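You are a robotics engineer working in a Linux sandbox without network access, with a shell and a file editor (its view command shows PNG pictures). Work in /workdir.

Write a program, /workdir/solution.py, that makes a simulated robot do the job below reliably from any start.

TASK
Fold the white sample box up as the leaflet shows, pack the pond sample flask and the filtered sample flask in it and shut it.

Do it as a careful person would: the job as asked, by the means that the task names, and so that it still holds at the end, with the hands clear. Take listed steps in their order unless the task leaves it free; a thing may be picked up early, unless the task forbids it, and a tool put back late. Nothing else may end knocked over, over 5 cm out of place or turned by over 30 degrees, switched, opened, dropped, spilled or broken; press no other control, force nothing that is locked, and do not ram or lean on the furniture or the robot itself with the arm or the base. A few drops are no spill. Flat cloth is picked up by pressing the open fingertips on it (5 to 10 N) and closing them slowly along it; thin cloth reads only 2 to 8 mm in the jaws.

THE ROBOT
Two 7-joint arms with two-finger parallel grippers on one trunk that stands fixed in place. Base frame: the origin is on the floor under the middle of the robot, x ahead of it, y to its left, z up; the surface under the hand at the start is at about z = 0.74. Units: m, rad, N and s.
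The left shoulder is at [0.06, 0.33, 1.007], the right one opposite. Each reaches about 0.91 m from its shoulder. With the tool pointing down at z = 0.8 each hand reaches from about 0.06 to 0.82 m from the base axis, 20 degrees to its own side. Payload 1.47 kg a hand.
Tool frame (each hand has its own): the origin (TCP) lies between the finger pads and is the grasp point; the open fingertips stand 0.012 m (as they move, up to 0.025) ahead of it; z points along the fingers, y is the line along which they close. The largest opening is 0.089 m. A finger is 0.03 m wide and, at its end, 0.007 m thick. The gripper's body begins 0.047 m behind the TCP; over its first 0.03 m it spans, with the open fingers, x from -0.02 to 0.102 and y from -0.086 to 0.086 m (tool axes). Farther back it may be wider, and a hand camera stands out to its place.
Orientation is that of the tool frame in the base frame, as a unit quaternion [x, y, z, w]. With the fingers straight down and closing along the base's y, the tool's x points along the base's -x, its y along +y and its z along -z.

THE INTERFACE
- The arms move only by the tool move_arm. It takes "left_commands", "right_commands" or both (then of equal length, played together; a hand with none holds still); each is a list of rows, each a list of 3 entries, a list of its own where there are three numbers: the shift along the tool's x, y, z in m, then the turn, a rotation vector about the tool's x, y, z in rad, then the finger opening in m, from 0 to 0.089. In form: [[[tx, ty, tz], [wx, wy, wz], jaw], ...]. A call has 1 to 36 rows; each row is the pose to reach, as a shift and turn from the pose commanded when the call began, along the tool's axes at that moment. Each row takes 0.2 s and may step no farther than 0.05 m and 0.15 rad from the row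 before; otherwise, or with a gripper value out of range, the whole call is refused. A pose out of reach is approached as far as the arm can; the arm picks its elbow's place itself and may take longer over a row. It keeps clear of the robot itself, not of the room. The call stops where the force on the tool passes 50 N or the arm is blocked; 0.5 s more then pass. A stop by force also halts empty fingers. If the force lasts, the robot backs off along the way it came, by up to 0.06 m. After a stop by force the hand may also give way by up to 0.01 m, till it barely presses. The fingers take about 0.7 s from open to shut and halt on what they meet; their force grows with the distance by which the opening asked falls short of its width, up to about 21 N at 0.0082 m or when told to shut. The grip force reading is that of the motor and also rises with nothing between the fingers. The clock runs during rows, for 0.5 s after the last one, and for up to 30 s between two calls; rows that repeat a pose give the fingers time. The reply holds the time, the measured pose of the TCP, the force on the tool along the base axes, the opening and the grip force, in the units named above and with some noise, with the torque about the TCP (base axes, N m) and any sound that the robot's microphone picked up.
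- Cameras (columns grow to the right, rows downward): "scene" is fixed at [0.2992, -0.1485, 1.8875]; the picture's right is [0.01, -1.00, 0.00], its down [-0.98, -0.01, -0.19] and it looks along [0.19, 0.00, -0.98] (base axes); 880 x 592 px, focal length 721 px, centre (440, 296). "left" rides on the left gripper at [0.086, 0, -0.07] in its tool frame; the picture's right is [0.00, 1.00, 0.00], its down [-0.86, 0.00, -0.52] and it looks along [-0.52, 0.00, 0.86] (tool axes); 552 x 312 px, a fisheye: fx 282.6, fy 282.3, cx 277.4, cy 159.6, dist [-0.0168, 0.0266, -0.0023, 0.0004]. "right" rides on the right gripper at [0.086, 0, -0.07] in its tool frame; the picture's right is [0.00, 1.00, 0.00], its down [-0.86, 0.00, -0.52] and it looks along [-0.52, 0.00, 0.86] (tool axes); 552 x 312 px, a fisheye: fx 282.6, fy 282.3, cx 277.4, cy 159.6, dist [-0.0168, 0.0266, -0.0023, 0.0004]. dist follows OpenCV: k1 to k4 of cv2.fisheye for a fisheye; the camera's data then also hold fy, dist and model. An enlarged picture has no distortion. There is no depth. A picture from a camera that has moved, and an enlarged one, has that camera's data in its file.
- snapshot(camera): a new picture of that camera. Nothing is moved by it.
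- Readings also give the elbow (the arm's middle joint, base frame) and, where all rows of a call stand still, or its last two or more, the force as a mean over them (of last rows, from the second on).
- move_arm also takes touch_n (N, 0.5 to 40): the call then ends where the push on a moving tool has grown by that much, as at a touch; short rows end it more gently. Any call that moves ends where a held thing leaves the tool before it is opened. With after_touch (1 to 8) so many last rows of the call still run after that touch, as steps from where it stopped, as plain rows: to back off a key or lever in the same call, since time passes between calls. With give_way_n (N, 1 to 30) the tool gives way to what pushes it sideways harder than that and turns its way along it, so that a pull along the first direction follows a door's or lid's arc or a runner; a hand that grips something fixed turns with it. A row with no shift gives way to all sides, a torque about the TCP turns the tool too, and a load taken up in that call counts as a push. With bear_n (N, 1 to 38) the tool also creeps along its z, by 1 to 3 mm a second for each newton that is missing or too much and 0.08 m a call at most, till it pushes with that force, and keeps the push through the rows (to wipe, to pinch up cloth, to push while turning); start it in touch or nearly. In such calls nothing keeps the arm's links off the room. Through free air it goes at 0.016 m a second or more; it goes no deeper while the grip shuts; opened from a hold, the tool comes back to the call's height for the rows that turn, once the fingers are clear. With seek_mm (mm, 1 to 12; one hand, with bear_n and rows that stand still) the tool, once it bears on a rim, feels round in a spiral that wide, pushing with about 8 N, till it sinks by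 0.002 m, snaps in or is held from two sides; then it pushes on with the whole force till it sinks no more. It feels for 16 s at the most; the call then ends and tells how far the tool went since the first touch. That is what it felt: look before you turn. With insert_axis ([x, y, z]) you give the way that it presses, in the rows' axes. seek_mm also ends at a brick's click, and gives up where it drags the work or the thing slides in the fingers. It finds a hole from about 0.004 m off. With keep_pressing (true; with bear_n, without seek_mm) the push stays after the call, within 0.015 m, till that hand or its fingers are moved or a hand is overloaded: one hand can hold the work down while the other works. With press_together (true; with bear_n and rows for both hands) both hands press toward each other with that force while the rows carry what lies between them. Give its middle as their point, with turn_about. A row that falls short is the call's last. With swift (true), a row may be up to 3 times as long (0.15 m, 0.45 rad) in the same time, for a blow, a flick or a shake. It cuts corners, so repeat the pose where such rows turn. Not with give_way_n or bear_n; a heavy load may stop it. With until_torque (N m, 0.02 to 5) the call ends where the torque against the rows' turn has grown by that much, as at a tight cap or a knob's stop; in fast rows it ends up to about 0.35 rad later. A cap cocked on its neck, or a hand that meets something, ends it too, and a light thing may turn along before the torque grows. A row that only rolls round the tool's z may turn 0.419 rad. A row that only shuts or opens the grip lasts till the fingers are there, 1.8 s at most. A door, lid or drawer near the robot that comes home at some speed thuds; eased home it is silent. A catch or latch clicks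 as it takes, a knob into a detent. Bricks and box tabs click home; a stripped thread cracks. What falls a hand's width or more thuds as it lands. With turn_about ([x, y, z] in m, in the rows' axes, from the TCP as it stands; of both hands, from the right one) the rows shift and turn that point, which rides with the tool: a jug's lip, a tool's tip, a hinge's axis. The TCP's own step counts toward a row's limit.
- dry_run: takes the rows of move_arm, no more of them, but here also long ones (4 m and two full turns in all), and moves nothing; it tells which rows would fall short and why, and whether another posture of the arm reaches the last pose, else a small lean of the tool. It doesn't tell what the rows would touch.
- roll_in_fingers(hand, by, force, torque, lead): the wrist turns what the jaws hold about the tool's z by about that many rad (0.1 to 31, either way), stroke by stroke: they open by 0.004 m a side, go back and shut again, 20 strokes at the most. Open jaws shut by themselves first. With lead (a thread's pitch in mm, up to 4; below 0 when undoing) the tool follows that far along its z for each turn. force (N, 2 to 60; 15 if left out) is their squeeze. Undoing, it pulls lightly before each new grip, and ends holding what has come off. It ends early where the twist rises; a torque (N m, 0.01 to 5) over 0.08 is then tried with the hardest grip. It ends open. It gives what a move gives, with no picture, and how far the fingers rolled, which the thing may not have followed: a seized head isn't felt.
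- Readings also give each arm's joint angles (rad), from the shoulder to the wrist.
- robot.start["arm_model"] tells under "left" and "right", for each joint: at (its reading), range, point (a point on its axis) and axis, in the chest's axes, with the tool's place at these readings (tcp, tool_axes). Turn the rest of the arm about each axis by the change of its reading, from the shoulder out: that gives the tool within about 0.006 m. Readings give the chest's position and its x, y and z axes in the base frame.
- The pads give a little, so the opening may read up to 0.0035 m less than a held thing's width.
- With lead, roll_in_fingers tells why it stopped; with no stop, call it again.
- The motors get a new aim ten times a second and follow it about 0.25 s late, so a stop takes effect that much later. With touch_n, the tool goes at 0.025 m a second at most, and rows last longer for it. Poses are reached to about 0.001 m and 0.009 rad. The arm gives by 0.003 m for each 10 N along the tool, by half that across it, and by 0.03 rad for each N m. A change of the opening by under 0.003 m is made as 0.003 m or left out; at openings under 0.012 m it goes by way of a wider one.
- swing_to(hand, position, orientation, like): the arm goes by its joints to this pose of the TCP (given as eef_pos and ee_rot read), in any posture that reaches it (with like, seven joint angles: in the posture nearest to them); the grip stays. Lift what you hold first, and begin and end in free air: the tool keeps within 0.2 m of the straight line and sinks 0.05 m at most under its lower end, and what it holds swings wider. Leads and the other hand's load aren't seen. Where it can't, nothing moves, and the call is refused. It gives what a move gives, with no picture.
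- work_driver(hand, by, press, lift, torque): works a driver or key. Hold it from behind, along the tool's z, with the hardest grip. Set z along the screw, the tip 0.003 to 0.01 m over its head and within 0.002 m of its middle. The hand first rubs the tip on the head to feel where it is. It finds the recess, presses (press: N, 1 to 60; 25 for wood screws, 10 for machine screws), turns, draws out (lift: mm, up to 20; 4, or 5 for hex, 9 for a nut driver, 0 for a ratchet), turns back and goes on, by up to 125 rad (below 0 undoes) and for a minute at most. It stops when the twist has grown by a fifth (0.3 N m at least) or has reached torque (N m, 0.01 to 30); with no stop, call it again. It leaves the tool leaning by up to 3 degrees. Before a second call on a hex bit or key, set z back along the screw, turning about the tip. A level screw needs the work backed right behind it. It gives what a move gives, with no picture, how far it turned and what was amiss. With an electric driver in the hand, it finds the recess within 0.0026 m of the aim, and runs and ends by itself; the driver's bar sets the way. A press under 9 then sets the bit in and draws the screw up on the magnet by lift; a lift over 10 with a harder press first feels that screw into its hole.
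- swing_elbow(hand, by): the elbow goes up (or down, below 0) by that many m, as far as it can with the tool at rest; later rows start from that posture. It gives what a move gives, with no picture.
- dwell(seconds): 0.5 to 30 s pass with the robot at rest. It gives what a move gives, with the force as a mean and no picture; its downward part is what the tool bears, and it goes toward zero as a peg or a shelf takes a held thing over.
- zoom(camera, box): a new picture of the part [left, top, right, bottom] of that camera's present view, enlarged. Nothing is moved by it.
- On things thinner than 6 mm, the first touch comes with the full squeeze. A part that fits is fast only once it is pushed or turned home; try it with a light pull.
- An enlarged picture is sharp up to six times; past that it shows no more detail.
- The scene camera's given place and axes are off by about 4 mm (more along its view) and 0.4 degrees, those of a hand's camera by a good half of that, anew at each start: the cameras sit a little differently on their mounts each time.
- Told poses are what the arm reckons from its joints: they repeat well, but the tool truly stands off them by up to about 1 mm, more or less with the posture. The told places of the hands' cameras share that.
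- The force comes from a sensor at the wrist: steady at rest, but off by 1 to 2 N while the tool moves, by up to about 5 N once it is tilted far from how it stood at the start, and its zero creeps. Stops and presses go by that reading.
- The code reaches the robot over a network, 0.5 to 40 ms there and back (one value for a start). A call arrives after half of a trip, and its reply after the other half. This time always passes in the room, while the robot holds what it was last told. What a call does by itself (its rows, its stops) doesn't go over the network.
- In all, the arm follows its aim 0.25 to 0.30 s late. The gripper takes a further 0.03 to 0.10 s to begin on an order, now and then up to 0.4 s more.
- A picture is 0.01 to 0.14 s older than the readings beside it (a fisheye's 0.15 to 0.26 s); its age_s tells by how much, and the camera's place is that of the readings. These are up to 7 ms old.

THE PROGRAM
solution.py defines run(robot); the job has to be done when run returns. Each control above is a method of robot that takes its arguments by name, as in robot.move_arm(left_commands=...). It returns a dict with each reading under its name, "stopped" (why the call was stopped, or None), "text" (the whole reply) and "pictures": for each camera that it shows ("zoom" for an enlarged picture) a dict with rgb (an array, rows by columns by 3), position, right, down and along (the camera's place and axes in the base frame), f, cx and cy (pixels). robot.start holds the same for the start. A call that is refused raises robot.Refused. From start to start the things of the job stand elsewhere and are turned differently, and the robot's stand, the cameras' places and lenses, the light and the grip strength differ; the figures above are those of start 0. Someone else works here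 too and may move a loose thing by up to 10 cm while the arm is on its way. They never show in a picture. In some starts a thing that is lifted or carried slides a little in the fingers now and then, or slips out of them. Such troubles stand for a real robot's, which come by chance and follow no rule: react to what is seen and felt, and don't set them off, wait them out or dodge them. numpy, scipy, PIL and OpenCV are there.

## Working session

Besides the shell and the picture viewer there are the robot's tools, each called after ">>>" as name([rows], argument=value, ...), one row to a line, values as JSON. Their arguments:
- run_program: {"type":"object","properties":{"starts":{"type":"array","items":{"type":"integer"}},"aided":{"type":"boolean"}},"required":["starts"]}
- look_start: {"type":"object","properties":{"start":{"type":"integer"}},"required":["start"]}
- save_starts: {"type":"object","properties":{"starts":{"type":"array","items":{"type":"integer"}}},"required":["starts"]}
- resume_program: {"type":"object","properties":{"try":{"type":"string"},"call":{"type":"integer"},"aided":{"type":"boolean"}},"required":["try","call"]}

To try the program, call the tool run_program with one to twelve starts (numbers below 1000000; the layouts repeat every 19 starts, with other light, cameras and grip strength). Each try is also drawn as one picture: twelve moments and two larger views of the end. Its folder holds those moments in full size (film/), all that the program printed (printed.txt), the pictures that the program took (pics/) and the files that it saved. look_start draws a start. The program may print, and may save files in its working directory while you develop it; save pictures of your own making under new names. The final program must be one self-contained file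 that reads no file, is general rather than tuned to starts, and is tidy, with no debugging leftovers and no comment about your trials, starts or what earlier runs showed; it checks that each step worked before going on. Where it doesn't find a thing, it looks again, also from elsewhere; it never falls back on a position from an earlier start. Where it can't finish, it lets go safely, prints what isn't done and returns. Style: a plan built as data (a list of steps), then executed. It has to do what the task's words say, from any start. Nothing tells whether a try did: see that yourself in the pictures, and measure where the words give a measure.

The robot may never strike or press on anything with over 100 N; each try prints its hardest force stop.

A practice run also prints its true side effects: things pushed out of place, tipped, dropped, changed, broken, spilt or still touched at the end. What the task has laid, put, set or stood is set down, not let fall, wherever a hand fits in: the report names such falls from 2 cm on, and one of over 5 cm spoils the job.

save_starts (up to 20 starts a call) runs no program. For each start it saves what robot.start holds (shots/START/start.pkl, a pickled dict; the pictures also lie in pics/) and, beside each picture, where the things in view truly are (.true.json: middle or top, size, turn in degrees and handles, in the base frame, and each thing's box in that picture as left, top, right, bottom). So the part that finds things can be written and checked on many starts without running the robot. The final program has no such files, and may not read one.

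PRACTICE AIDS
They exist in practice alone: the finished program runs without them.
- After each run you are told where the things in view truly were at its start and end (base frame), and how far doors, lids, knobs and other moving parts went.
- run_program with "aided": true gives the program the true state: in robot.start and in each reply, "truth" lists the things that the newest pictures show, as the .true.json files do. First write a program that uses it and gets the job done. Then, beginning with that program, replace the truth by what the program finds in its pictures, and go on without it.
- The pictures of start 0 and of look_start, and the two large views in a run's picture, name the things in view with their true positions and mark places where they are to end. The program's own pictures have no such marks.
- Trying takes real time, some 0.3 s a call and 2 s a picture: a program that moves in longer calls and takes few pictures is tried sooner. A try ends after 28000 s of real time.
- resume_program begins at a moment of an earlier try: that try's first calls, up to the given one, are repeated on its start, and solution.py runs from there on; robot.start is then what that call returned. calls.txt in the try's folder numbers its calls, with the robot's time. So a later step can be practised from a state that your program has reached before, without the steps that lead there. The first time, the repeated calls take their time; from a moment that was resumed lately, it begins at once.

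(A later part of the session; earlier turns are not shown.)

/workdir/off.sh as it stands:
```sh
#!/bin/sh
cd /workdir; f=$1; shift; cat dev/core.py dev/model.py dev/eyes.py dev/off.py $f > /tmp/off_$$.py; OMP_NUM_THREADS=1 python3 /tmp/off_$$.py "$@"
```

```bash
        """Push the back wall upright from behind the lid and keep it there until its crease has set."""
        arms, box, hand = self.arms, self.box, self.back
        self.hold_down(self.front, FLOOR_HOLD, offset(self.behind_lid(10), box.along(0, 0.05, -0.008)))
        arms.follow({hand: [self.behind_lid(a) for a in span(7, 102, 3)]}, step=0.015)
        arms.wait(8)
        arms.follow({hand: [self.behind_lid(a) for a in span(102, 35, 6)] + [offset(self.behind_lid(35), box.along(0, 0.07))]}, step=0.025)
        arms.anchor(hand)
        self.rise(self.front)

    def shut(self):
        """Bring the lid over with one hand; the other stops the box, then tucks the flap in behind the front wall."""
        arms, box, helper, hand = self.arms, self.box, self.front, self.back

        def stopping(y, z, lean=40):
            return heel(box.at(0, y, z), box.attitude((0, -1), (0, -lean)), 0.05)

        def tucking(slope, flap, length):
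            """The fingertips' pose on the flap's outer face, `length` from its hinge."""
            point = self.lid_point(89, slope - 89, 0.1329) + length * box.along(0, cos(slope + flap), sin(slope + flap))
            point = point + 0.0015 * box.along(0, sin(slope + flap) - sin(slope), cos(slope) - cos(slope + flap))
            return heel(point, box.attitude((0, -1), (0, -12)), 0.05)

        self.hover({helper: stopping(-0.085, 0.052), hand: offset(self.behind_lid(30), box.along(0, 0.04))})
        arms.follow({helper: [stopping(-0.0735, 0.052)], hand: [self.behind_lid(30)]}, step=0.01)
        arms.follow({hand: [self.behind_lid(a) for a in span(30, 148, 3)]}, step=0.015)
        arms.follow({helper: [stopping(-0.1, 0.075, 33), stopping(-0.105, 0.105, 26), stopping(-0.095, 0.135, 19)]
                     + [tucking(148, a, 0.038) for a in span(30, 110, 8)]})
        slopes = span(148, 162, 2)
        arms.follow({hand: [self.behind_lid(a) for a in slopes],
                     helper: [tucking(a, 110, np.interp(a, [148, 162], [0.038, 0.028])) for a in slopes]})
        arms.follow({helper: [offset(arms.aim[helper], box.along(0, -y)) for y in (0.005, 0.01, 0.015, 0.05, 0.08)]})
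        arms.follow({hand: [self.behind_lid(a) for a in span(162, 180, 2)] + [offset(self.behind_lid(180), -UP * 0.001)] * 3})
        arms.wait(5)
        self.rise(hand)

    # The flasks

    def room(self, centre, yaw):
        """How far the axis of a flask lying so keeps from all that the blank and the hands will sweep over."""
        swept = [box.corners() for box in self.route()]
        swept.append([self.place("bench").at(x, y, 0) for x in np.linspace(-0.125, 0.105, 9) for y in (-0.235, -0.19, -0.14)])
        swept = cKDTree(np.vstack(swept)[:, :2])
        return np.min([swept.query(centre[..., :2] + k * np.array([cos(yaw), sin(yaw)]))[0] for k in (-0.025, 0, 0.025)], axis=0)

    def way_is_clear(self):
        return all(self.room(*flask) > 0.04 for flask in self.flasks.values())

    def park(self):
        """Lay the flask that is most in the way on the nearest bare spot of the table that is not."""
        name = min(self.flasks, key=lambda name: self.room(*self.flasks[name]))
        spots = grid((self.edge, -0.1), (0.8, 0.45), 0.004, TABLE)
        fit = (self.room(spots, 0) > 0.048) & (self.arms.distance(self.front, spots) < 0.68) & (spots[..., 0] > self.edge + 0.06)
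        for other, (centre, _) in self.flasks.items():
            fit &= (other == name) | (np.linalg.norm(spots - centre, axis=-1) > 0.1)
        for y in (0.15, 0.28):
            free = spots[fit & bare(self.view_of(np.array([self.edge + 0.17, y]), 0.25), spots, 0.004)]
            if len(free):
                self.find(name)
                return self.carry(name, free[np.linalg.norm(free - self.flasks[name][0], axis=1).argmin()], 0)
        raise Trouble("there is no bare spot for the %s" % name)

    def grip(self, name, opening=0.058):
        """Close the fingers on a flask's width, checking from just above that it still lies between them."""
        arms, hand = self.arms, self.front
        for _ in range(4):
            centre, yaw = self.flasks[name]
            home = arms.shoulder[hand][:2] - centre[:2]
            rot = attitude(across_heading(yaw), unit(home) * np.interp(np.linalg.norm(home), [0.68, 0.8], [0, 20]))
            grasp = offset(fingertip(centre + UP * 0.005, rot, jaw=0.038), 0, opening)
            arms.travel({hand: offset(grasp, UP * 0.04)}, TABLE + 0.13)
            if not self.sight(self.eyes.take(hand)[0], name, centre, 0.15):
                self.find(name)
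            elif np.linalg.norm(self.flasks[name][0] - centre) < 0.006 and abs(wrap(self.flasks[name][1] - yaw)) < 13:
                break
        else:
            raise Trouble("the %s does not stay where it is seen" % name)
        if arms.touch(hand, -UP * 0.04):
            self.rise(hand, 0.002)
        arms.follow({hand: [offset(arms.aim[hand], 0, 0.0)]})
        if not 0.012 < arms.pose(hand)[2] < 0.045:
            raise Trouble("the fingers did not close on the %s" % name)
        return centre, across_heading(yaw)

    def carry(self, name, place, direction):
        """Carry a flask low over the table, higher only over the box's wall, and set it down at `place`."""
        arms, hand = self.arms, self.front
        centre, heading = self.grip(name)
        position, rot, _ = arms.aim[hand]
        swivel, way = across_heading(direction) - heading, []
        for t in np.r_[0, span(0, 1, 0.012 / max(np.linalg.norm(place - centre), 0.002 * abs(swivel), 0.012))]:
            spot = centre + t * (place - centre)
            beside = max(abs(self.box.local(spot)[:2]) - [0.088, 0.073]) if self.box.latched() else 1
            rotation = turn(UP, t * swivel)
            way.append((np.r_[spot[:2], TABLE + np.interp(beside, [0.06, 0.08], [0.077, 0.026])] + rotation @ (position - centre), rotation @ rot, 0.0))
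        arms.carrying = True
        arms.follow({hand: way + [(place + UP * 0.015 + rotation @ (position - centre), *way[-1][1:])]}, step=0.02)
        arms.touch(hand, -UP * 0.025)
        arms.carrying = False
        self.release(hand, 0.009, 0.1)
        self.flasks[name] = place, direction
        if np.linalg.norm(self.find(name)[0] - place) > 0.025:
            raise Trouble("the %s does not lie where it was set down" % name)

    def in_tray(self, name):
        return all(abs(self.box.local(self.flasks[name][0])[:2]) < [0.075, 0.055])

    def pack(self, name, x):
        """Lay a flask in its half of the tray. One that has fallen in is taken once more and set down."""
        self.find(name)
        if self.in_tray(name):
            self.packed.add(name)
        self.carry(name, self.box.at(x, 0.003, CARD), self.box.yaw + 90)
        self.packed.add(name)

    def is_packed(self, name, _):
        return name in self.packed and self.in_tray(name)


def across_heading(yaw):
    """Of the left hand's two headings that close the fingers across this direction, the one that suits its wrist."""
    return wrap(2 * (yaw - 45)) / 2 + 45


# A step: what it is for, its action and arguments, its check (called with the same arguments), where the box
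# has to lie for it, and the folds that it leaves, each as (least angle that will do, usual angle).
Step = namedtuple("Step", "text action arguments check place folds tries", defaults=((), None, None, {}, 4))
EAR_IN = 72


def folding(name, place, least, usual):
    return [Step("lift the " + name, Job.lift, (name,), Job.lifted, place, {name: (-10, 24)}),
            Step("fold up the " + name, Job.crease, (name,), None, place, {name: (least, usual)})]


PLAN = [
    Step("find the box and the flasks", Job.survey, (), Job.surveyed, tries=2),
    Step("lay the flasks out of the way", Job.park, (), Job.way_is_clear, tries=7),
    Step("lay the blank square at the table's edge", Job.slide_to, ("bench",), Job.lies_at, tries=7),
    *folding("far side", "bench", 73, 83),
    *folding("near side", "bench", 73, 84),
    *[Step("turn in the %s ears" % end, Job.turn_ears, (end,), None, "bench", {f"{side} {end} ear": (EAR_IN, 88) for side in SIDES})
      for end in ENDS],
    Step("lift the inner wall", Job.lift, ("inner wall",), Job.lifted, "bench", {"inner wall": (-30, 21)}),
    Step("fold the front wall up and latch it", Job.roll_front, (), None, "bench", {name: (a - 8, a) for name, a in LATCHED.items()}),
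    Step("make room for the lid", Job.slide_to, ("stand",), Job.lies_at),
    *folding("flap", "stand", 52, 64),
    *folding("near wing", "stand", 78, 88),
    *folding("far wing", "stand", 78, 88),
    Step("lift the lid", Job.lift_lid, (), None, "stand", {"back wall": (10, 15)}),
    Step("fold up the back wall", Job.raise_lid, (), None, "stand", {"back wall": (32, 42)}),
    *[Step("pack the " + name, Job.pack, (name, x), Job.is_packed, tries=6) for name, x in zip(FLASKS, (0.029, -0.029))],
    Step("tuck in the wings and the flap and shut the lid", Job.shut, (), None, "stand", {"back wall": (82, 89), "lid": (82, 91)}),
]


def is_done(job, step):
    return (all(job.box.folds[name] > least for name, (least, _) in step.folds.items())
            and (not step.check or step.check(job, *step.arguments)))


def carry_out(job, step):
    """Act and look until the step's checks are met."""
    for attempt in range(step.tries):
        if is_done(job, step):
            return
        try:
            if step.place and not job.lies_at(step.place, 0.015 if attempt else 0.03):
                job.slide_to(step.place)
                job.look()
            step.action(job, *step.arguments)
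        except Trouble as trouble:
            print("Trying to %s: %s." % (step.text, trouble))
            job.let_go()
        job.look({name: usual for name, (_, usual) in step.folds.items()})
    if not is_done(job, step):
        raise Trouble("it did not come about in %d tries" % step.tries)


def run(robot):
    job = Job(robot)
    for number, step in enumerate(PLAN):
        try:
            carry_out(job, step)
        except (Trouble, robot.Refused) as trouble:
            job.let_go()
            print("Stopped: %s. Not done: %s." % (trouble, "; ".join(left.text for left in PLAN[number:])))
            return
    print("The box is folded and shut, with both flasks in it.")
E
python3 - <<'E'
s=open('/workdir/dev/core.py').read()
s=s.replace('''SIDE = {"left": 1, "right": -1}\n''','''SIDE = {"left": 1, "right": -1}\nOTHER = {"left": "right", "right": "left"}\n''')
s=s.replace("OPEN = 0.089\n","OPEN = 0.089\nTABLE = 0.74\n")
a=s.index("    def shifted("); b=s.index("    def touch(")
s=s[:a]+s[b:]
s=s.replace("[self.shifted(hand, by)]","[offset(self.aim[hand], by)]")
a=s.index("    def straighten("); b=s.index("    def way_to(")
s=s[:a]+'''    def straighten(self, hand):
        """Swing a free hand half a metre ahead of its shoulder, with the elbow straight up and the camera outward."""
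        position, rot = np.r_[self.shoulder[hand][:2] + [0.5, 0], 1.0], attitude(90 * SIDE[hand])
        try:
            self.note(self.robot.swing_to(hand=hand, position=position.tolist(), like=[0.0, 0.08, 0.0, 1.85, 0.0, 1.21, 1.57],
                                          orientation=Rotation.from_matrix(rot).as_quat().tolist()))
        except self.robot.Refused:
            self.travel({hand: (position, rot, OPEN)}, position[2])
        self.anchor(hand)

'''+s[b:]
s=s.replace('''class Arms:''','''def offset(pose, by, jaw=None):
    """The pose shifted, and with another opening if one is given."""
    return pose[0] + np.asarray(by, float), pose[1], pose[2] if jaw is None else jaw


class Arms:''')
open('/workdir/dev/core.py','w').write(s)
s=open('/workdir/dev/job.py').read()
a=s.index("def offset("); b=s.index("def blank_at(")
s=s[:a]+s[b:]
open('/workdir/dev/job.py','w').write(s)
s=open('/workdir/dev/eyes.py').read()
s=s.replace("def spot_flask(view, name, low, high, table, step=0.002)","def spot_flask(view, name, low, high, step=0.002)").replace("grid(low, high, step, table)","grid(low, high, step, TABLE)")
open('/workdir/dev/eyes.py','w').write(s)
E
cp dev/dbg.py old/dbg_045.py
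cat > dev/dbg.py <<'E'


# ---------------------------------------------------------------- development only
import pickle
np.set_printoptions(precision=4,suppress=True,linewidth=200)
LOG=[]; _F=open('trace.txt','w'); NOW=['']
def say(*a): print(*a,file=_F,flush=True)
SHORT={'right side':'RS','left side':'LS','right front ear':'RFE','left front ear':'LFE','right back ear':'RBE','left back ear':'LBE','front wall':'FW','wall top':'WT','inner wall':'IW','back wall':'BW','lid':'LID','lid flap':'FL','right lid wing':'RW','left lid wing':'LW'}
NAMES={k.replace('right','near').replace('left','far').replace('lid flap','flap').replace('lid wing','wing'):k for k in SHORT}
def truth(r): return {t['name'].replace('white sample box','box').replace('box ',''):t for t in r.get('truth',[])}
def _boxpts(lo,hi,d=.007):
    g=[np.linspace(a,b,max(2,int((b-a)/d)+2)) for a,b in zip(lo,hi)]
    P=np.stack(np.meshgrid(*g,indexing='ij'),-1); m=np.ones(P.shape[:3],bool); m[1:-1,1:-1,1:-1]=False
    return P[m]
def _cyl(r,z0,z1):
    a,z=np.meshgrid(np.linspace(0,6.28,36),np.arange(z0,z1,.008)); return np.c_[r*np.cos(a).ravel(),r*np.sin(a).ravel(),z.ravel()]
_BODY=np.vstack([_boxpts([-.035,-.052,-.15],[.035,.052,-.047]),_cyl(.04,-.18,-.15),_cyl(.048,-.29,-.18),_boxpts([.076,-.014,-.098],[.108,.014,-.065]),_boxpts([-.062,-.02,-.118],[-.035,.02,-.082]),np.linspace([.035,0,-.12],[.086,0,-.085],10)])
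def hand_points(pose):
    p,R,j=pose; t=reach(j); P=[_BODY]
    ky,kz=np.interp(j,[0,.04,.089],[.053,.07,.086]),np.interp(j,[0,.04,.089],[-.04,-.048,-.068])
    for s in (1,-1):
        F=[_boxpts([-.015,j/2,t-.04],[.015,j/2+.007,t]),_boxpts([-.012,j/2,t-.045],[.012,j/2+.014,t-.01])]
        F+=[np.linspace([x,j/2+.016,t-.043],[x,ky,kz+.003],10) for x in (-.012,0,.012)]+[np.linspace([x,.05,-.08],[x,ky,kz],8) for x in (-.012,0,.012)]
        P.append(np.vstack(F)*[1,s,1])
    return np.vstack(P)@R.T+p
_move=Arms.move
def _dbg_move(self,ways,**kw):
    n=max(len(w) for w in ways.values()); best=(9,0)
    for i in sorted(set(np.linspace(0,n-1,min(n,8)).astype(int))):
        ps={h:(ways[h][min(i,len(ways[h])-1)] if h in ways else self.pose(h)) for h in HANDS}
        if np.linalg.norm(ps['left'][0]-ps['right'][0])<.35:
            best=min(best,(cKDTree(hand_points(ps['left'])).query(hand_points(ps['right']),distance_upper_bound=.05)[0].min(),i))
    if best[0]<.012 and 'touch_n' not in kw: say(f'   !! hands {best[0]*1000:.0f} mm apart at {best[1]}/{n}')
    why=_move(self,ways,**kw)
    if self.reply.get('heard'): say('   heard',self.reply['heard'])
    if why and 'as was asked' not in why: say(f"   [{self.reply['time']:.0f}s] stop:",list(ways),why[:200],[(self.reply[h+'_joint angles'],self.reply[h+'_eef_pos'],self.reply[h+'_wrist_force']) for h in HANDS])
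    return why
Arms.move=_dbg_move
_init=Arms.__init__
TRUTH={}
def _dbg_init(self,robot):
    if 'arm_model' not in robot.start: robot.start['arm_model']=pickle.load(open('/workdir/shots/0/start.pkl','rb'))['arm_model']
    _init(self,robot)
Arms.__init__=_dbg_init
def _take(self,*hands):
    self.arms.wait(.5); out=[]; TRUTH.clear()
    for h in hands or HANDS:
        r=self.arms.robot.snapshot(camera=h); TRUTH.update(truth(r)); pic=r['pictures'][h]
        LOG.append(dict(pic,rgb=cv2.imencode('.png',pic['rgb'])[1],hand=h,tag=NOW[0],truth=r.get('truth'),pose=self.arms.pose(h),mount=self.mounts[h]))
        out.append(View(pic,h,self.arms.pose(h),self.mounts[h]))
    return out
Eyes.take=_take
_look=Job.look
def _dbg_look(job,folds=None):
    old=job.box; _look(job,folds); b=job.box; T=TRUTH
    LOG[-1]['seen']=LOG[-2]['seen']=(b.origin,b.yaw,b.folds); LOG[-1]['old']=LOG[-2]['old']=(old.origin,old.yaw,old.folds,folds)
    s=f"[{job.arms.reply['time']:.0f}s] #{len(LOG)-2} {NOW[0][:26]} @{b.origin[0]:.3f},{b.origin[1]:.3f},{b.yaw%360:.0f} "+' '.join(f"{SHORT[k]}={b.folds[n]:.0f}" for n,k in NAMES.items() if abs(b.folds[n]-old.folds[n])>3)
    if 'box' in T:
        e=(b.origin-T['box']['centre'])[:2]*1000; ey=wrap(b.yaw-T['box']['yaw'])
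        if max(abs(e))>1.9 or abs(ey)>1: s+=f' ERR {e.round(1)} {ey:.1f}'
    bad=[f"{SHORT[k]} {b.folds[n]:.0f} is {T[k]['now']:.0f}" for n,k in NAMES.items() if k in T and abs(T[k]['now']-b.folds[n])>6]
    say(s+(' WRONG '+', '.join(bad) if bad else ''))
Job.look=_dbg_look
_sight=Job.sight
def _dbg_sight(job,view,name,spot,within):
    ok=_sight(job,view,name,spot,within); t=TRUTH.get(name)
    if not ok: say(f'   #{len(LOG)-1} no',name,t and t['centre'])
    elif t:
        c,y=job.flasks[name]; e=np.linalg.norm((c-t['centre'])[:2])
        if e>.005 or abs(wrap(y-t['yaw']))>8 or t['tilt']: say(f'   #{len(LOG)-1} FLASK ERR',name,c,y,t['centre'],t['yaw'],t['tilt'])
    return ok
Job.sight=_dbg_sight
_carry_out=carry_out
def carry_out(job,step):
    NOW[0]=step.text; _carry_out(job,step)
    if step is PLAN[0]: say('edge',round(job.edge,3),{n[:4]:(c[:2].round(3),y) for n,(c,y) in job.flasks.items()},[(m[:3]*1000).round(1) for m in job.eyes.mounts.values()])
_print=print
def print(*a,**k):
    if 'file' not in k: _print(*a,file=_F,flush=True)
    _print(*a,**k)
_run=run
def run(robot):
    try: _run(robot)
    finally: pickle.dump(LOG,open('log.pkl','wb'))
E
cat > mk.sh <<'E'
#!/bin/sh
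# mk.sh extra-parts...   (after core, model, eyes, job)
cd /workdir; cat dev/core.py dev/model.py dev/eyes.py dev/job.py $(for p in "$@"; do echo dev/$p.py; done) > solution.py; python3 -m py_compile solution.py
E
echo 'PLAN=PLAN[:3]' > dev/t7.py; ./mk.sh dbg t7; wc solution.py
```

```text
 1221  7540 63539 solution.py
```

>>> run_program(starts=[3,7], aided=true)

```text
start 3: the program ran to its end; ended at 156 s after 107 calls; force stops 0; side effects: none; picture: runs/050_start3/film.png
truly, at the start (base frame, m): white sample box middle [0.537, -0.103, 0.741], turned 142.0 degrees; pond sample flask middle [0.625, 0.149, 0.749], turned -161.0 degrees; white sample box inside top [0.536, -0.105, 0.743], turned 142.0 degrees; filtered sample flask middle [0.412, 0.081, 0.749], turned 90.0 degrees; white sample box back wall middle [0.474, -0.183, 0.741], turned to -0.0 degrees (shut 90.0, open 0.0); white sample box right back ear middle [0.385, -0.109, 0.741], turned to 0.0 degrees (shut 90.0, open 0.0); white sample box lid middle [0.415, -0.259, 0.741], turned to -0.0 degrees (shut 90.0, open 0.0); white sample box right lid wing middle [0.331, -0.197, 0.741], turned to 0.0 degrees (shut 90.0, open 0.0); white sample box right side middle [0.445, -0.032, 0.741], turned to -0.0 degrees (shut 90.0, open 0.0); white sample box left back ear middle [0.568, -0.252, 0.741], turned to 0.0 degrees (shut 90.0, open 0.0); white sample box left lid wing middle [0.495, -0.325, 0.741], turned to 0.0 degrees (shut 90.0, open 0.0); white sample box left side middle [0.628, -0.175, 0.741], turned to -0.0 degrees (shut 90.0, open 0.0); white sample box lid flap middle [0.358, -0.33, 0.741], turned to -0.0 degrees (shut 90.0, open 0.0); white sample box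 front wall middle [0.599, -0.024, 0.741], turned to -0.0 degrees (shut 90.0, open 0.0); white sample box right front ear middle [0.506, 0.045, 0.741], turned to -0.0 degrees (shut 90.0, open 0.0); white sample box wall top middle [0.619, 0.002, 0.741], turned to -0.0 degrees (shut 90.0, open 0.0)
truly, at the end (base frame, m): white sample box middle [0.454, -0.19, 0.742], turned 180.0 degrees; pond sample flask middle [0.625, 0.149, 0.749], turned -161.0 degrees; white sample box inside top [0.454, -0.192, 0.743], turned 180.0 degrees; filtered sample flask middle [0.411, 0.157, 0.749], turned 0.0 degrees; white sample box wall top middle [0.454, -0.056, 0.742], turned to 0.0 degrees (shut 90.0, open 0.0); white sample box inner wall middle [0.454, -0.023, 0.742], turned to -0.0 degrees (shut 90.0, open 0.0); white sample box lid flap middle [0.454, -0.479, 0.742], turned to 0.0 degrees (shut 90.0, open 0.0); white sample box front wall middle [0.454, -0.089, 0.742], turned to -0.0 degrees (shut 90.0, open 0.0); white sample box lid middle [0.454, -0.387, 0.741], turned to 0.0 degrees (shut 90.0, open 0.0); white sample box left lid wing middle [0.558, -0.391, 0.742], turned to 0.0 degrees (shut 90.0, open 0.0); white sample box right lid wing middle [0.35, -0.391, 0.741], turned to 0.0 degrees (shut 90.0, open 0.0); white sample box right front ear middle [0.338, -0.092, 0.742], turned to 0.0 degrees (shut 90.0, open 0.0); white sample box left front ear middle [0.57, -0.093, 0.742], turned to 0.0 degrees (shut 90.0, open 0.0); white sample box back wall middle [0.454, -0.291, 0.741], turned to 0.0 degrees (shut 90.0, open 0.0); white sample box right side middle [0.338, -0.19, 0.742], turned to 0.0 degrees (shut 90.0, open 0.0); white sample box left side middle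 [0.57, -0.19, 0.742], turned to 0.0 degrees (shut 90.0, open 0.0)
truly, parts that move: white sample box back wall turns from 90 (shut) to 0 (open) degrees: -0 at the start, -0 to -0 on the way, 0 at the end; white sample box right back ear turns from 90 (shut) to 0 (open) degrees: 0 at the start, 0 to 0 on the way, 0 at the end; white sample box lid turns from 90 (shut) to 0 (open) degrees: -0 at the start, -0 to -0 on the way, 0 at the end; white sample box right lid wing turns from 90 (shut) to 0 (open) degrees: 0 at the start, 0 to 0 on the way, 0 at the end; white sample box right side turns from 90 (shut) to 0 (open) degrees: -0 at the start, -0 to -0 on the way, 0 at the end; white sample box left back ear turns from 90 (shut) to 0 (open) degrees: 0 at the start, 0 to 0 on the way, 0 at the end; white sample box left lid wing turns from 90 (shut) to 0 (open) degrees: 0 at the start, 0 to 0.1 on the way, 0 at the end; white sample box left side turns from 90 (shut) to 0 (open) degrees: -0 at the start, -0 to -0 on the way, 0 at the end
The box is folded and shut, with both flasks in it.

start 7: the program ran to its end; ended at 109 s after 79 calls; force stops 0; side effects: none; picture: runs/050_start7/film.png
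truly, at the start (base frame, m): white sample box middle [0.51, -0.201, 0.741], turned -152.0 degrees; pond sample flask middle [0.517, 0.107, 0.749], turned 128.0 degrees; white sample box inside top [0.51, -0.202, 0.743], turned -152.0 degrees; filtered sample flask middle [0.629, 0.042, 0.749], turned 58.0 degrees; white sample box inner wall middle [0.431, -0.054, 0.741], turned to -0.0 degrees (shut 90.0, open 0.0); white sample box right side middle [0.407, -0.256, 0.741], turned to -0.0 degrees (shut 90.0, open 0.0); white sample box wall top middle [0.446, -0.083, 0.741], turned to -0.0 degrees (shut 90.0, open 0.0); white sample box right front ear middle [0.361, -0.17, 0.741], turned to -0.0 degrees (shut 90.0, open 0.0); white sample box right back ear middle [0.453, -0.342, 0.741], turned to 0.0 degrees (shut 90.0, open 0.0); white sample box left front ear middle [0.566, -0.06, 0.741], turned to -0.0 degrees (shut 90.0, open 0.0); white sample box front wall middle [0.462, -0.112, 0.741], turned to -0.0 degrees (shut 90.0, open 0.0); white sample box back wall middle [0.557, -0.29, 0.741], turned to -0.0 degrees (shut 90.0, open 0.0); white sample box right lid wing middle [0.513, -0.427, 0.741], turned to 0.0 degrees (shut 90.0, open 0.0); white sample box left side middle [0.612, -0.146, 0.741], turned to -0.0 degrees (shut 90.0, open 0.0); white sample box lid middle [0.603, -0.375, 0.741], turned to -0.0 degrees (shut 90.0, open 0.0); white sample box left back ear middle [0.658, -0.232, 0.741], turned to 0.0 degrees (shut 90.0, open 0.0)
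truly, at the end (base frame, m): white sample box middle [0.411, -0.19, 0.742], turned 180.0 degrees; pond sample flask middle [0.517, 0.107, 0.749], turned 128.0 degrees; white sample box inside top [0.411, -0.192, 0.743], turned 180.0 degrees; filtered sample flask middle [0.629, 0.042, 0.749], turned 58.0 degrees; white sample box wall top middle [0.411, -0.056, 0.742], turned to 0.0 degrees (shut 90.0, open 0.0); white sample box inner wall middle [0.411, -0.023, 0.742], turned to 0.0 degrees (shut 90.0, open 0.0); white sample box lid flap middle [0.411, -0.478, 0.742], turned to 0.0 degrees (shut 90.0, open 0.0); white sample box front wall middle [0.411, -0.089, 0.742], turned to -0.0 degrees (shut 90.0, open 0.0); white sample box lid middle [0.411, -0.387, 0.742], turned to -0.0 degrees (shut 90.0, open 0.0); white sample box right lid wing middle [0.307, -0.39, 0.742], turned to -0.0 degrees (shut 90.0, open 0.0); white sample box left lid wing middle [0.515, -0.39, 0.742], turned to 0.0 degrees (shut 90.0, open 0.0); white sample box right front ear middle [0.295, -0.092, 0.742], turned to 0.0 degrees (shut 90.0, open 0.0); white sample box left front ear middle [0.527, -0.092, 0.742], turned to 0.0 degrees (shut 90.0, open 0.0); white sample box back wall middle [0.411, -0.291, 0.742], turned to 0.0 degrees (shut 90.0, open 0.0); white sample box right side middle [0.295, -0.19, 0.742], turned to 0.0 degrees (shut 90.0, open 0.0); white sample box left side middle [0.528, -0.19, 0.742], turned to 0.0 degrees (shut 90.0, open 0.0)
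truly, parts that move: white sample box inner wall turns from 90 (shut) to 0 (open) degrees: -0 at the start, -0 to -0 on the way, 0 at the end; white sample box right side turns from 90 (shut) to 0 (open) degrees: -0 at the start, -0 to -0 on the way, 0 at the end; white sample box wall top turns from 90 (shut) to 0 (open) degrees: -0 at the start, -0 to -0 on the way, 0 at the end; white sample box right front ear turns from 90 (shut) to 0 (open) degrees: -0 at the start, -0 to -0 on the way, 0 at the end; white sample box right back ear turns from 90 (shut) to 0 (open) degrees: 0 at the start, 0 to 0 on the way, 0 at the end; white sample box left front ear turns from 90 (shut) to 0 (open) degrees: -0 at the start, -0 to -0 on the way, 0 at the end; white sample box front wall turns from 90 (shut) to 0 (open) degrees: -0 at the start, -0 to -0 on the way, -0 at the end; white sample box back wall turns from 90 (shut) to 0 (open) degrees: -0 at the start, -0 to -0 on the way, 0 at the end
The box is folded and shut, with both flasks in it.
```

```bash
cd /workdir && cat runs/050_start*/trace.txt; ./mk.sh dbg
```

```text
[18s] #0 find the box and the flask @0.535,-0.102,143 
[73s] #12 find the box and the flask @0.536,-0.103,142 
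[85s] #16 find the box and the flask @0.536,-0.103,142 
edge 0.336 {'pond': (array([0.624, 0.15 ]), 198), 'filt': (array([0.412, 0.082]), 90)} [array([1.8, 3.3, 0.6]), array([2.5, 1.7, 0.9])]
[121s] #22 lay the flasks out of the  @0.536,-0.103,142 
[156s] #24 lay the blank square at th @0.454,-0.190,180 
The box is folded and shut, with both flasks in it.
[16s] #0 find the box and the flask @0.510,-0.197,208  ERR [-0.3  4.5] 0.2
[67s] #12 find the box and the flask @0.510,-0.201,208 
[80s] #16 find the box and the flask @0.510,-0.201,208 
edge 0.286 {'pond': (array([0.518, 0.106]), 126), 'filt': (array([0.628, 0.042]), 60)} [array([-2.8,  1.1, -0.7]), array([ 0.3, -1.1, -5.2])]
[109s] #18 lay the blank square at th @0.412,-0.190,180 
The box is folded and shut, with both flasks in it.
```

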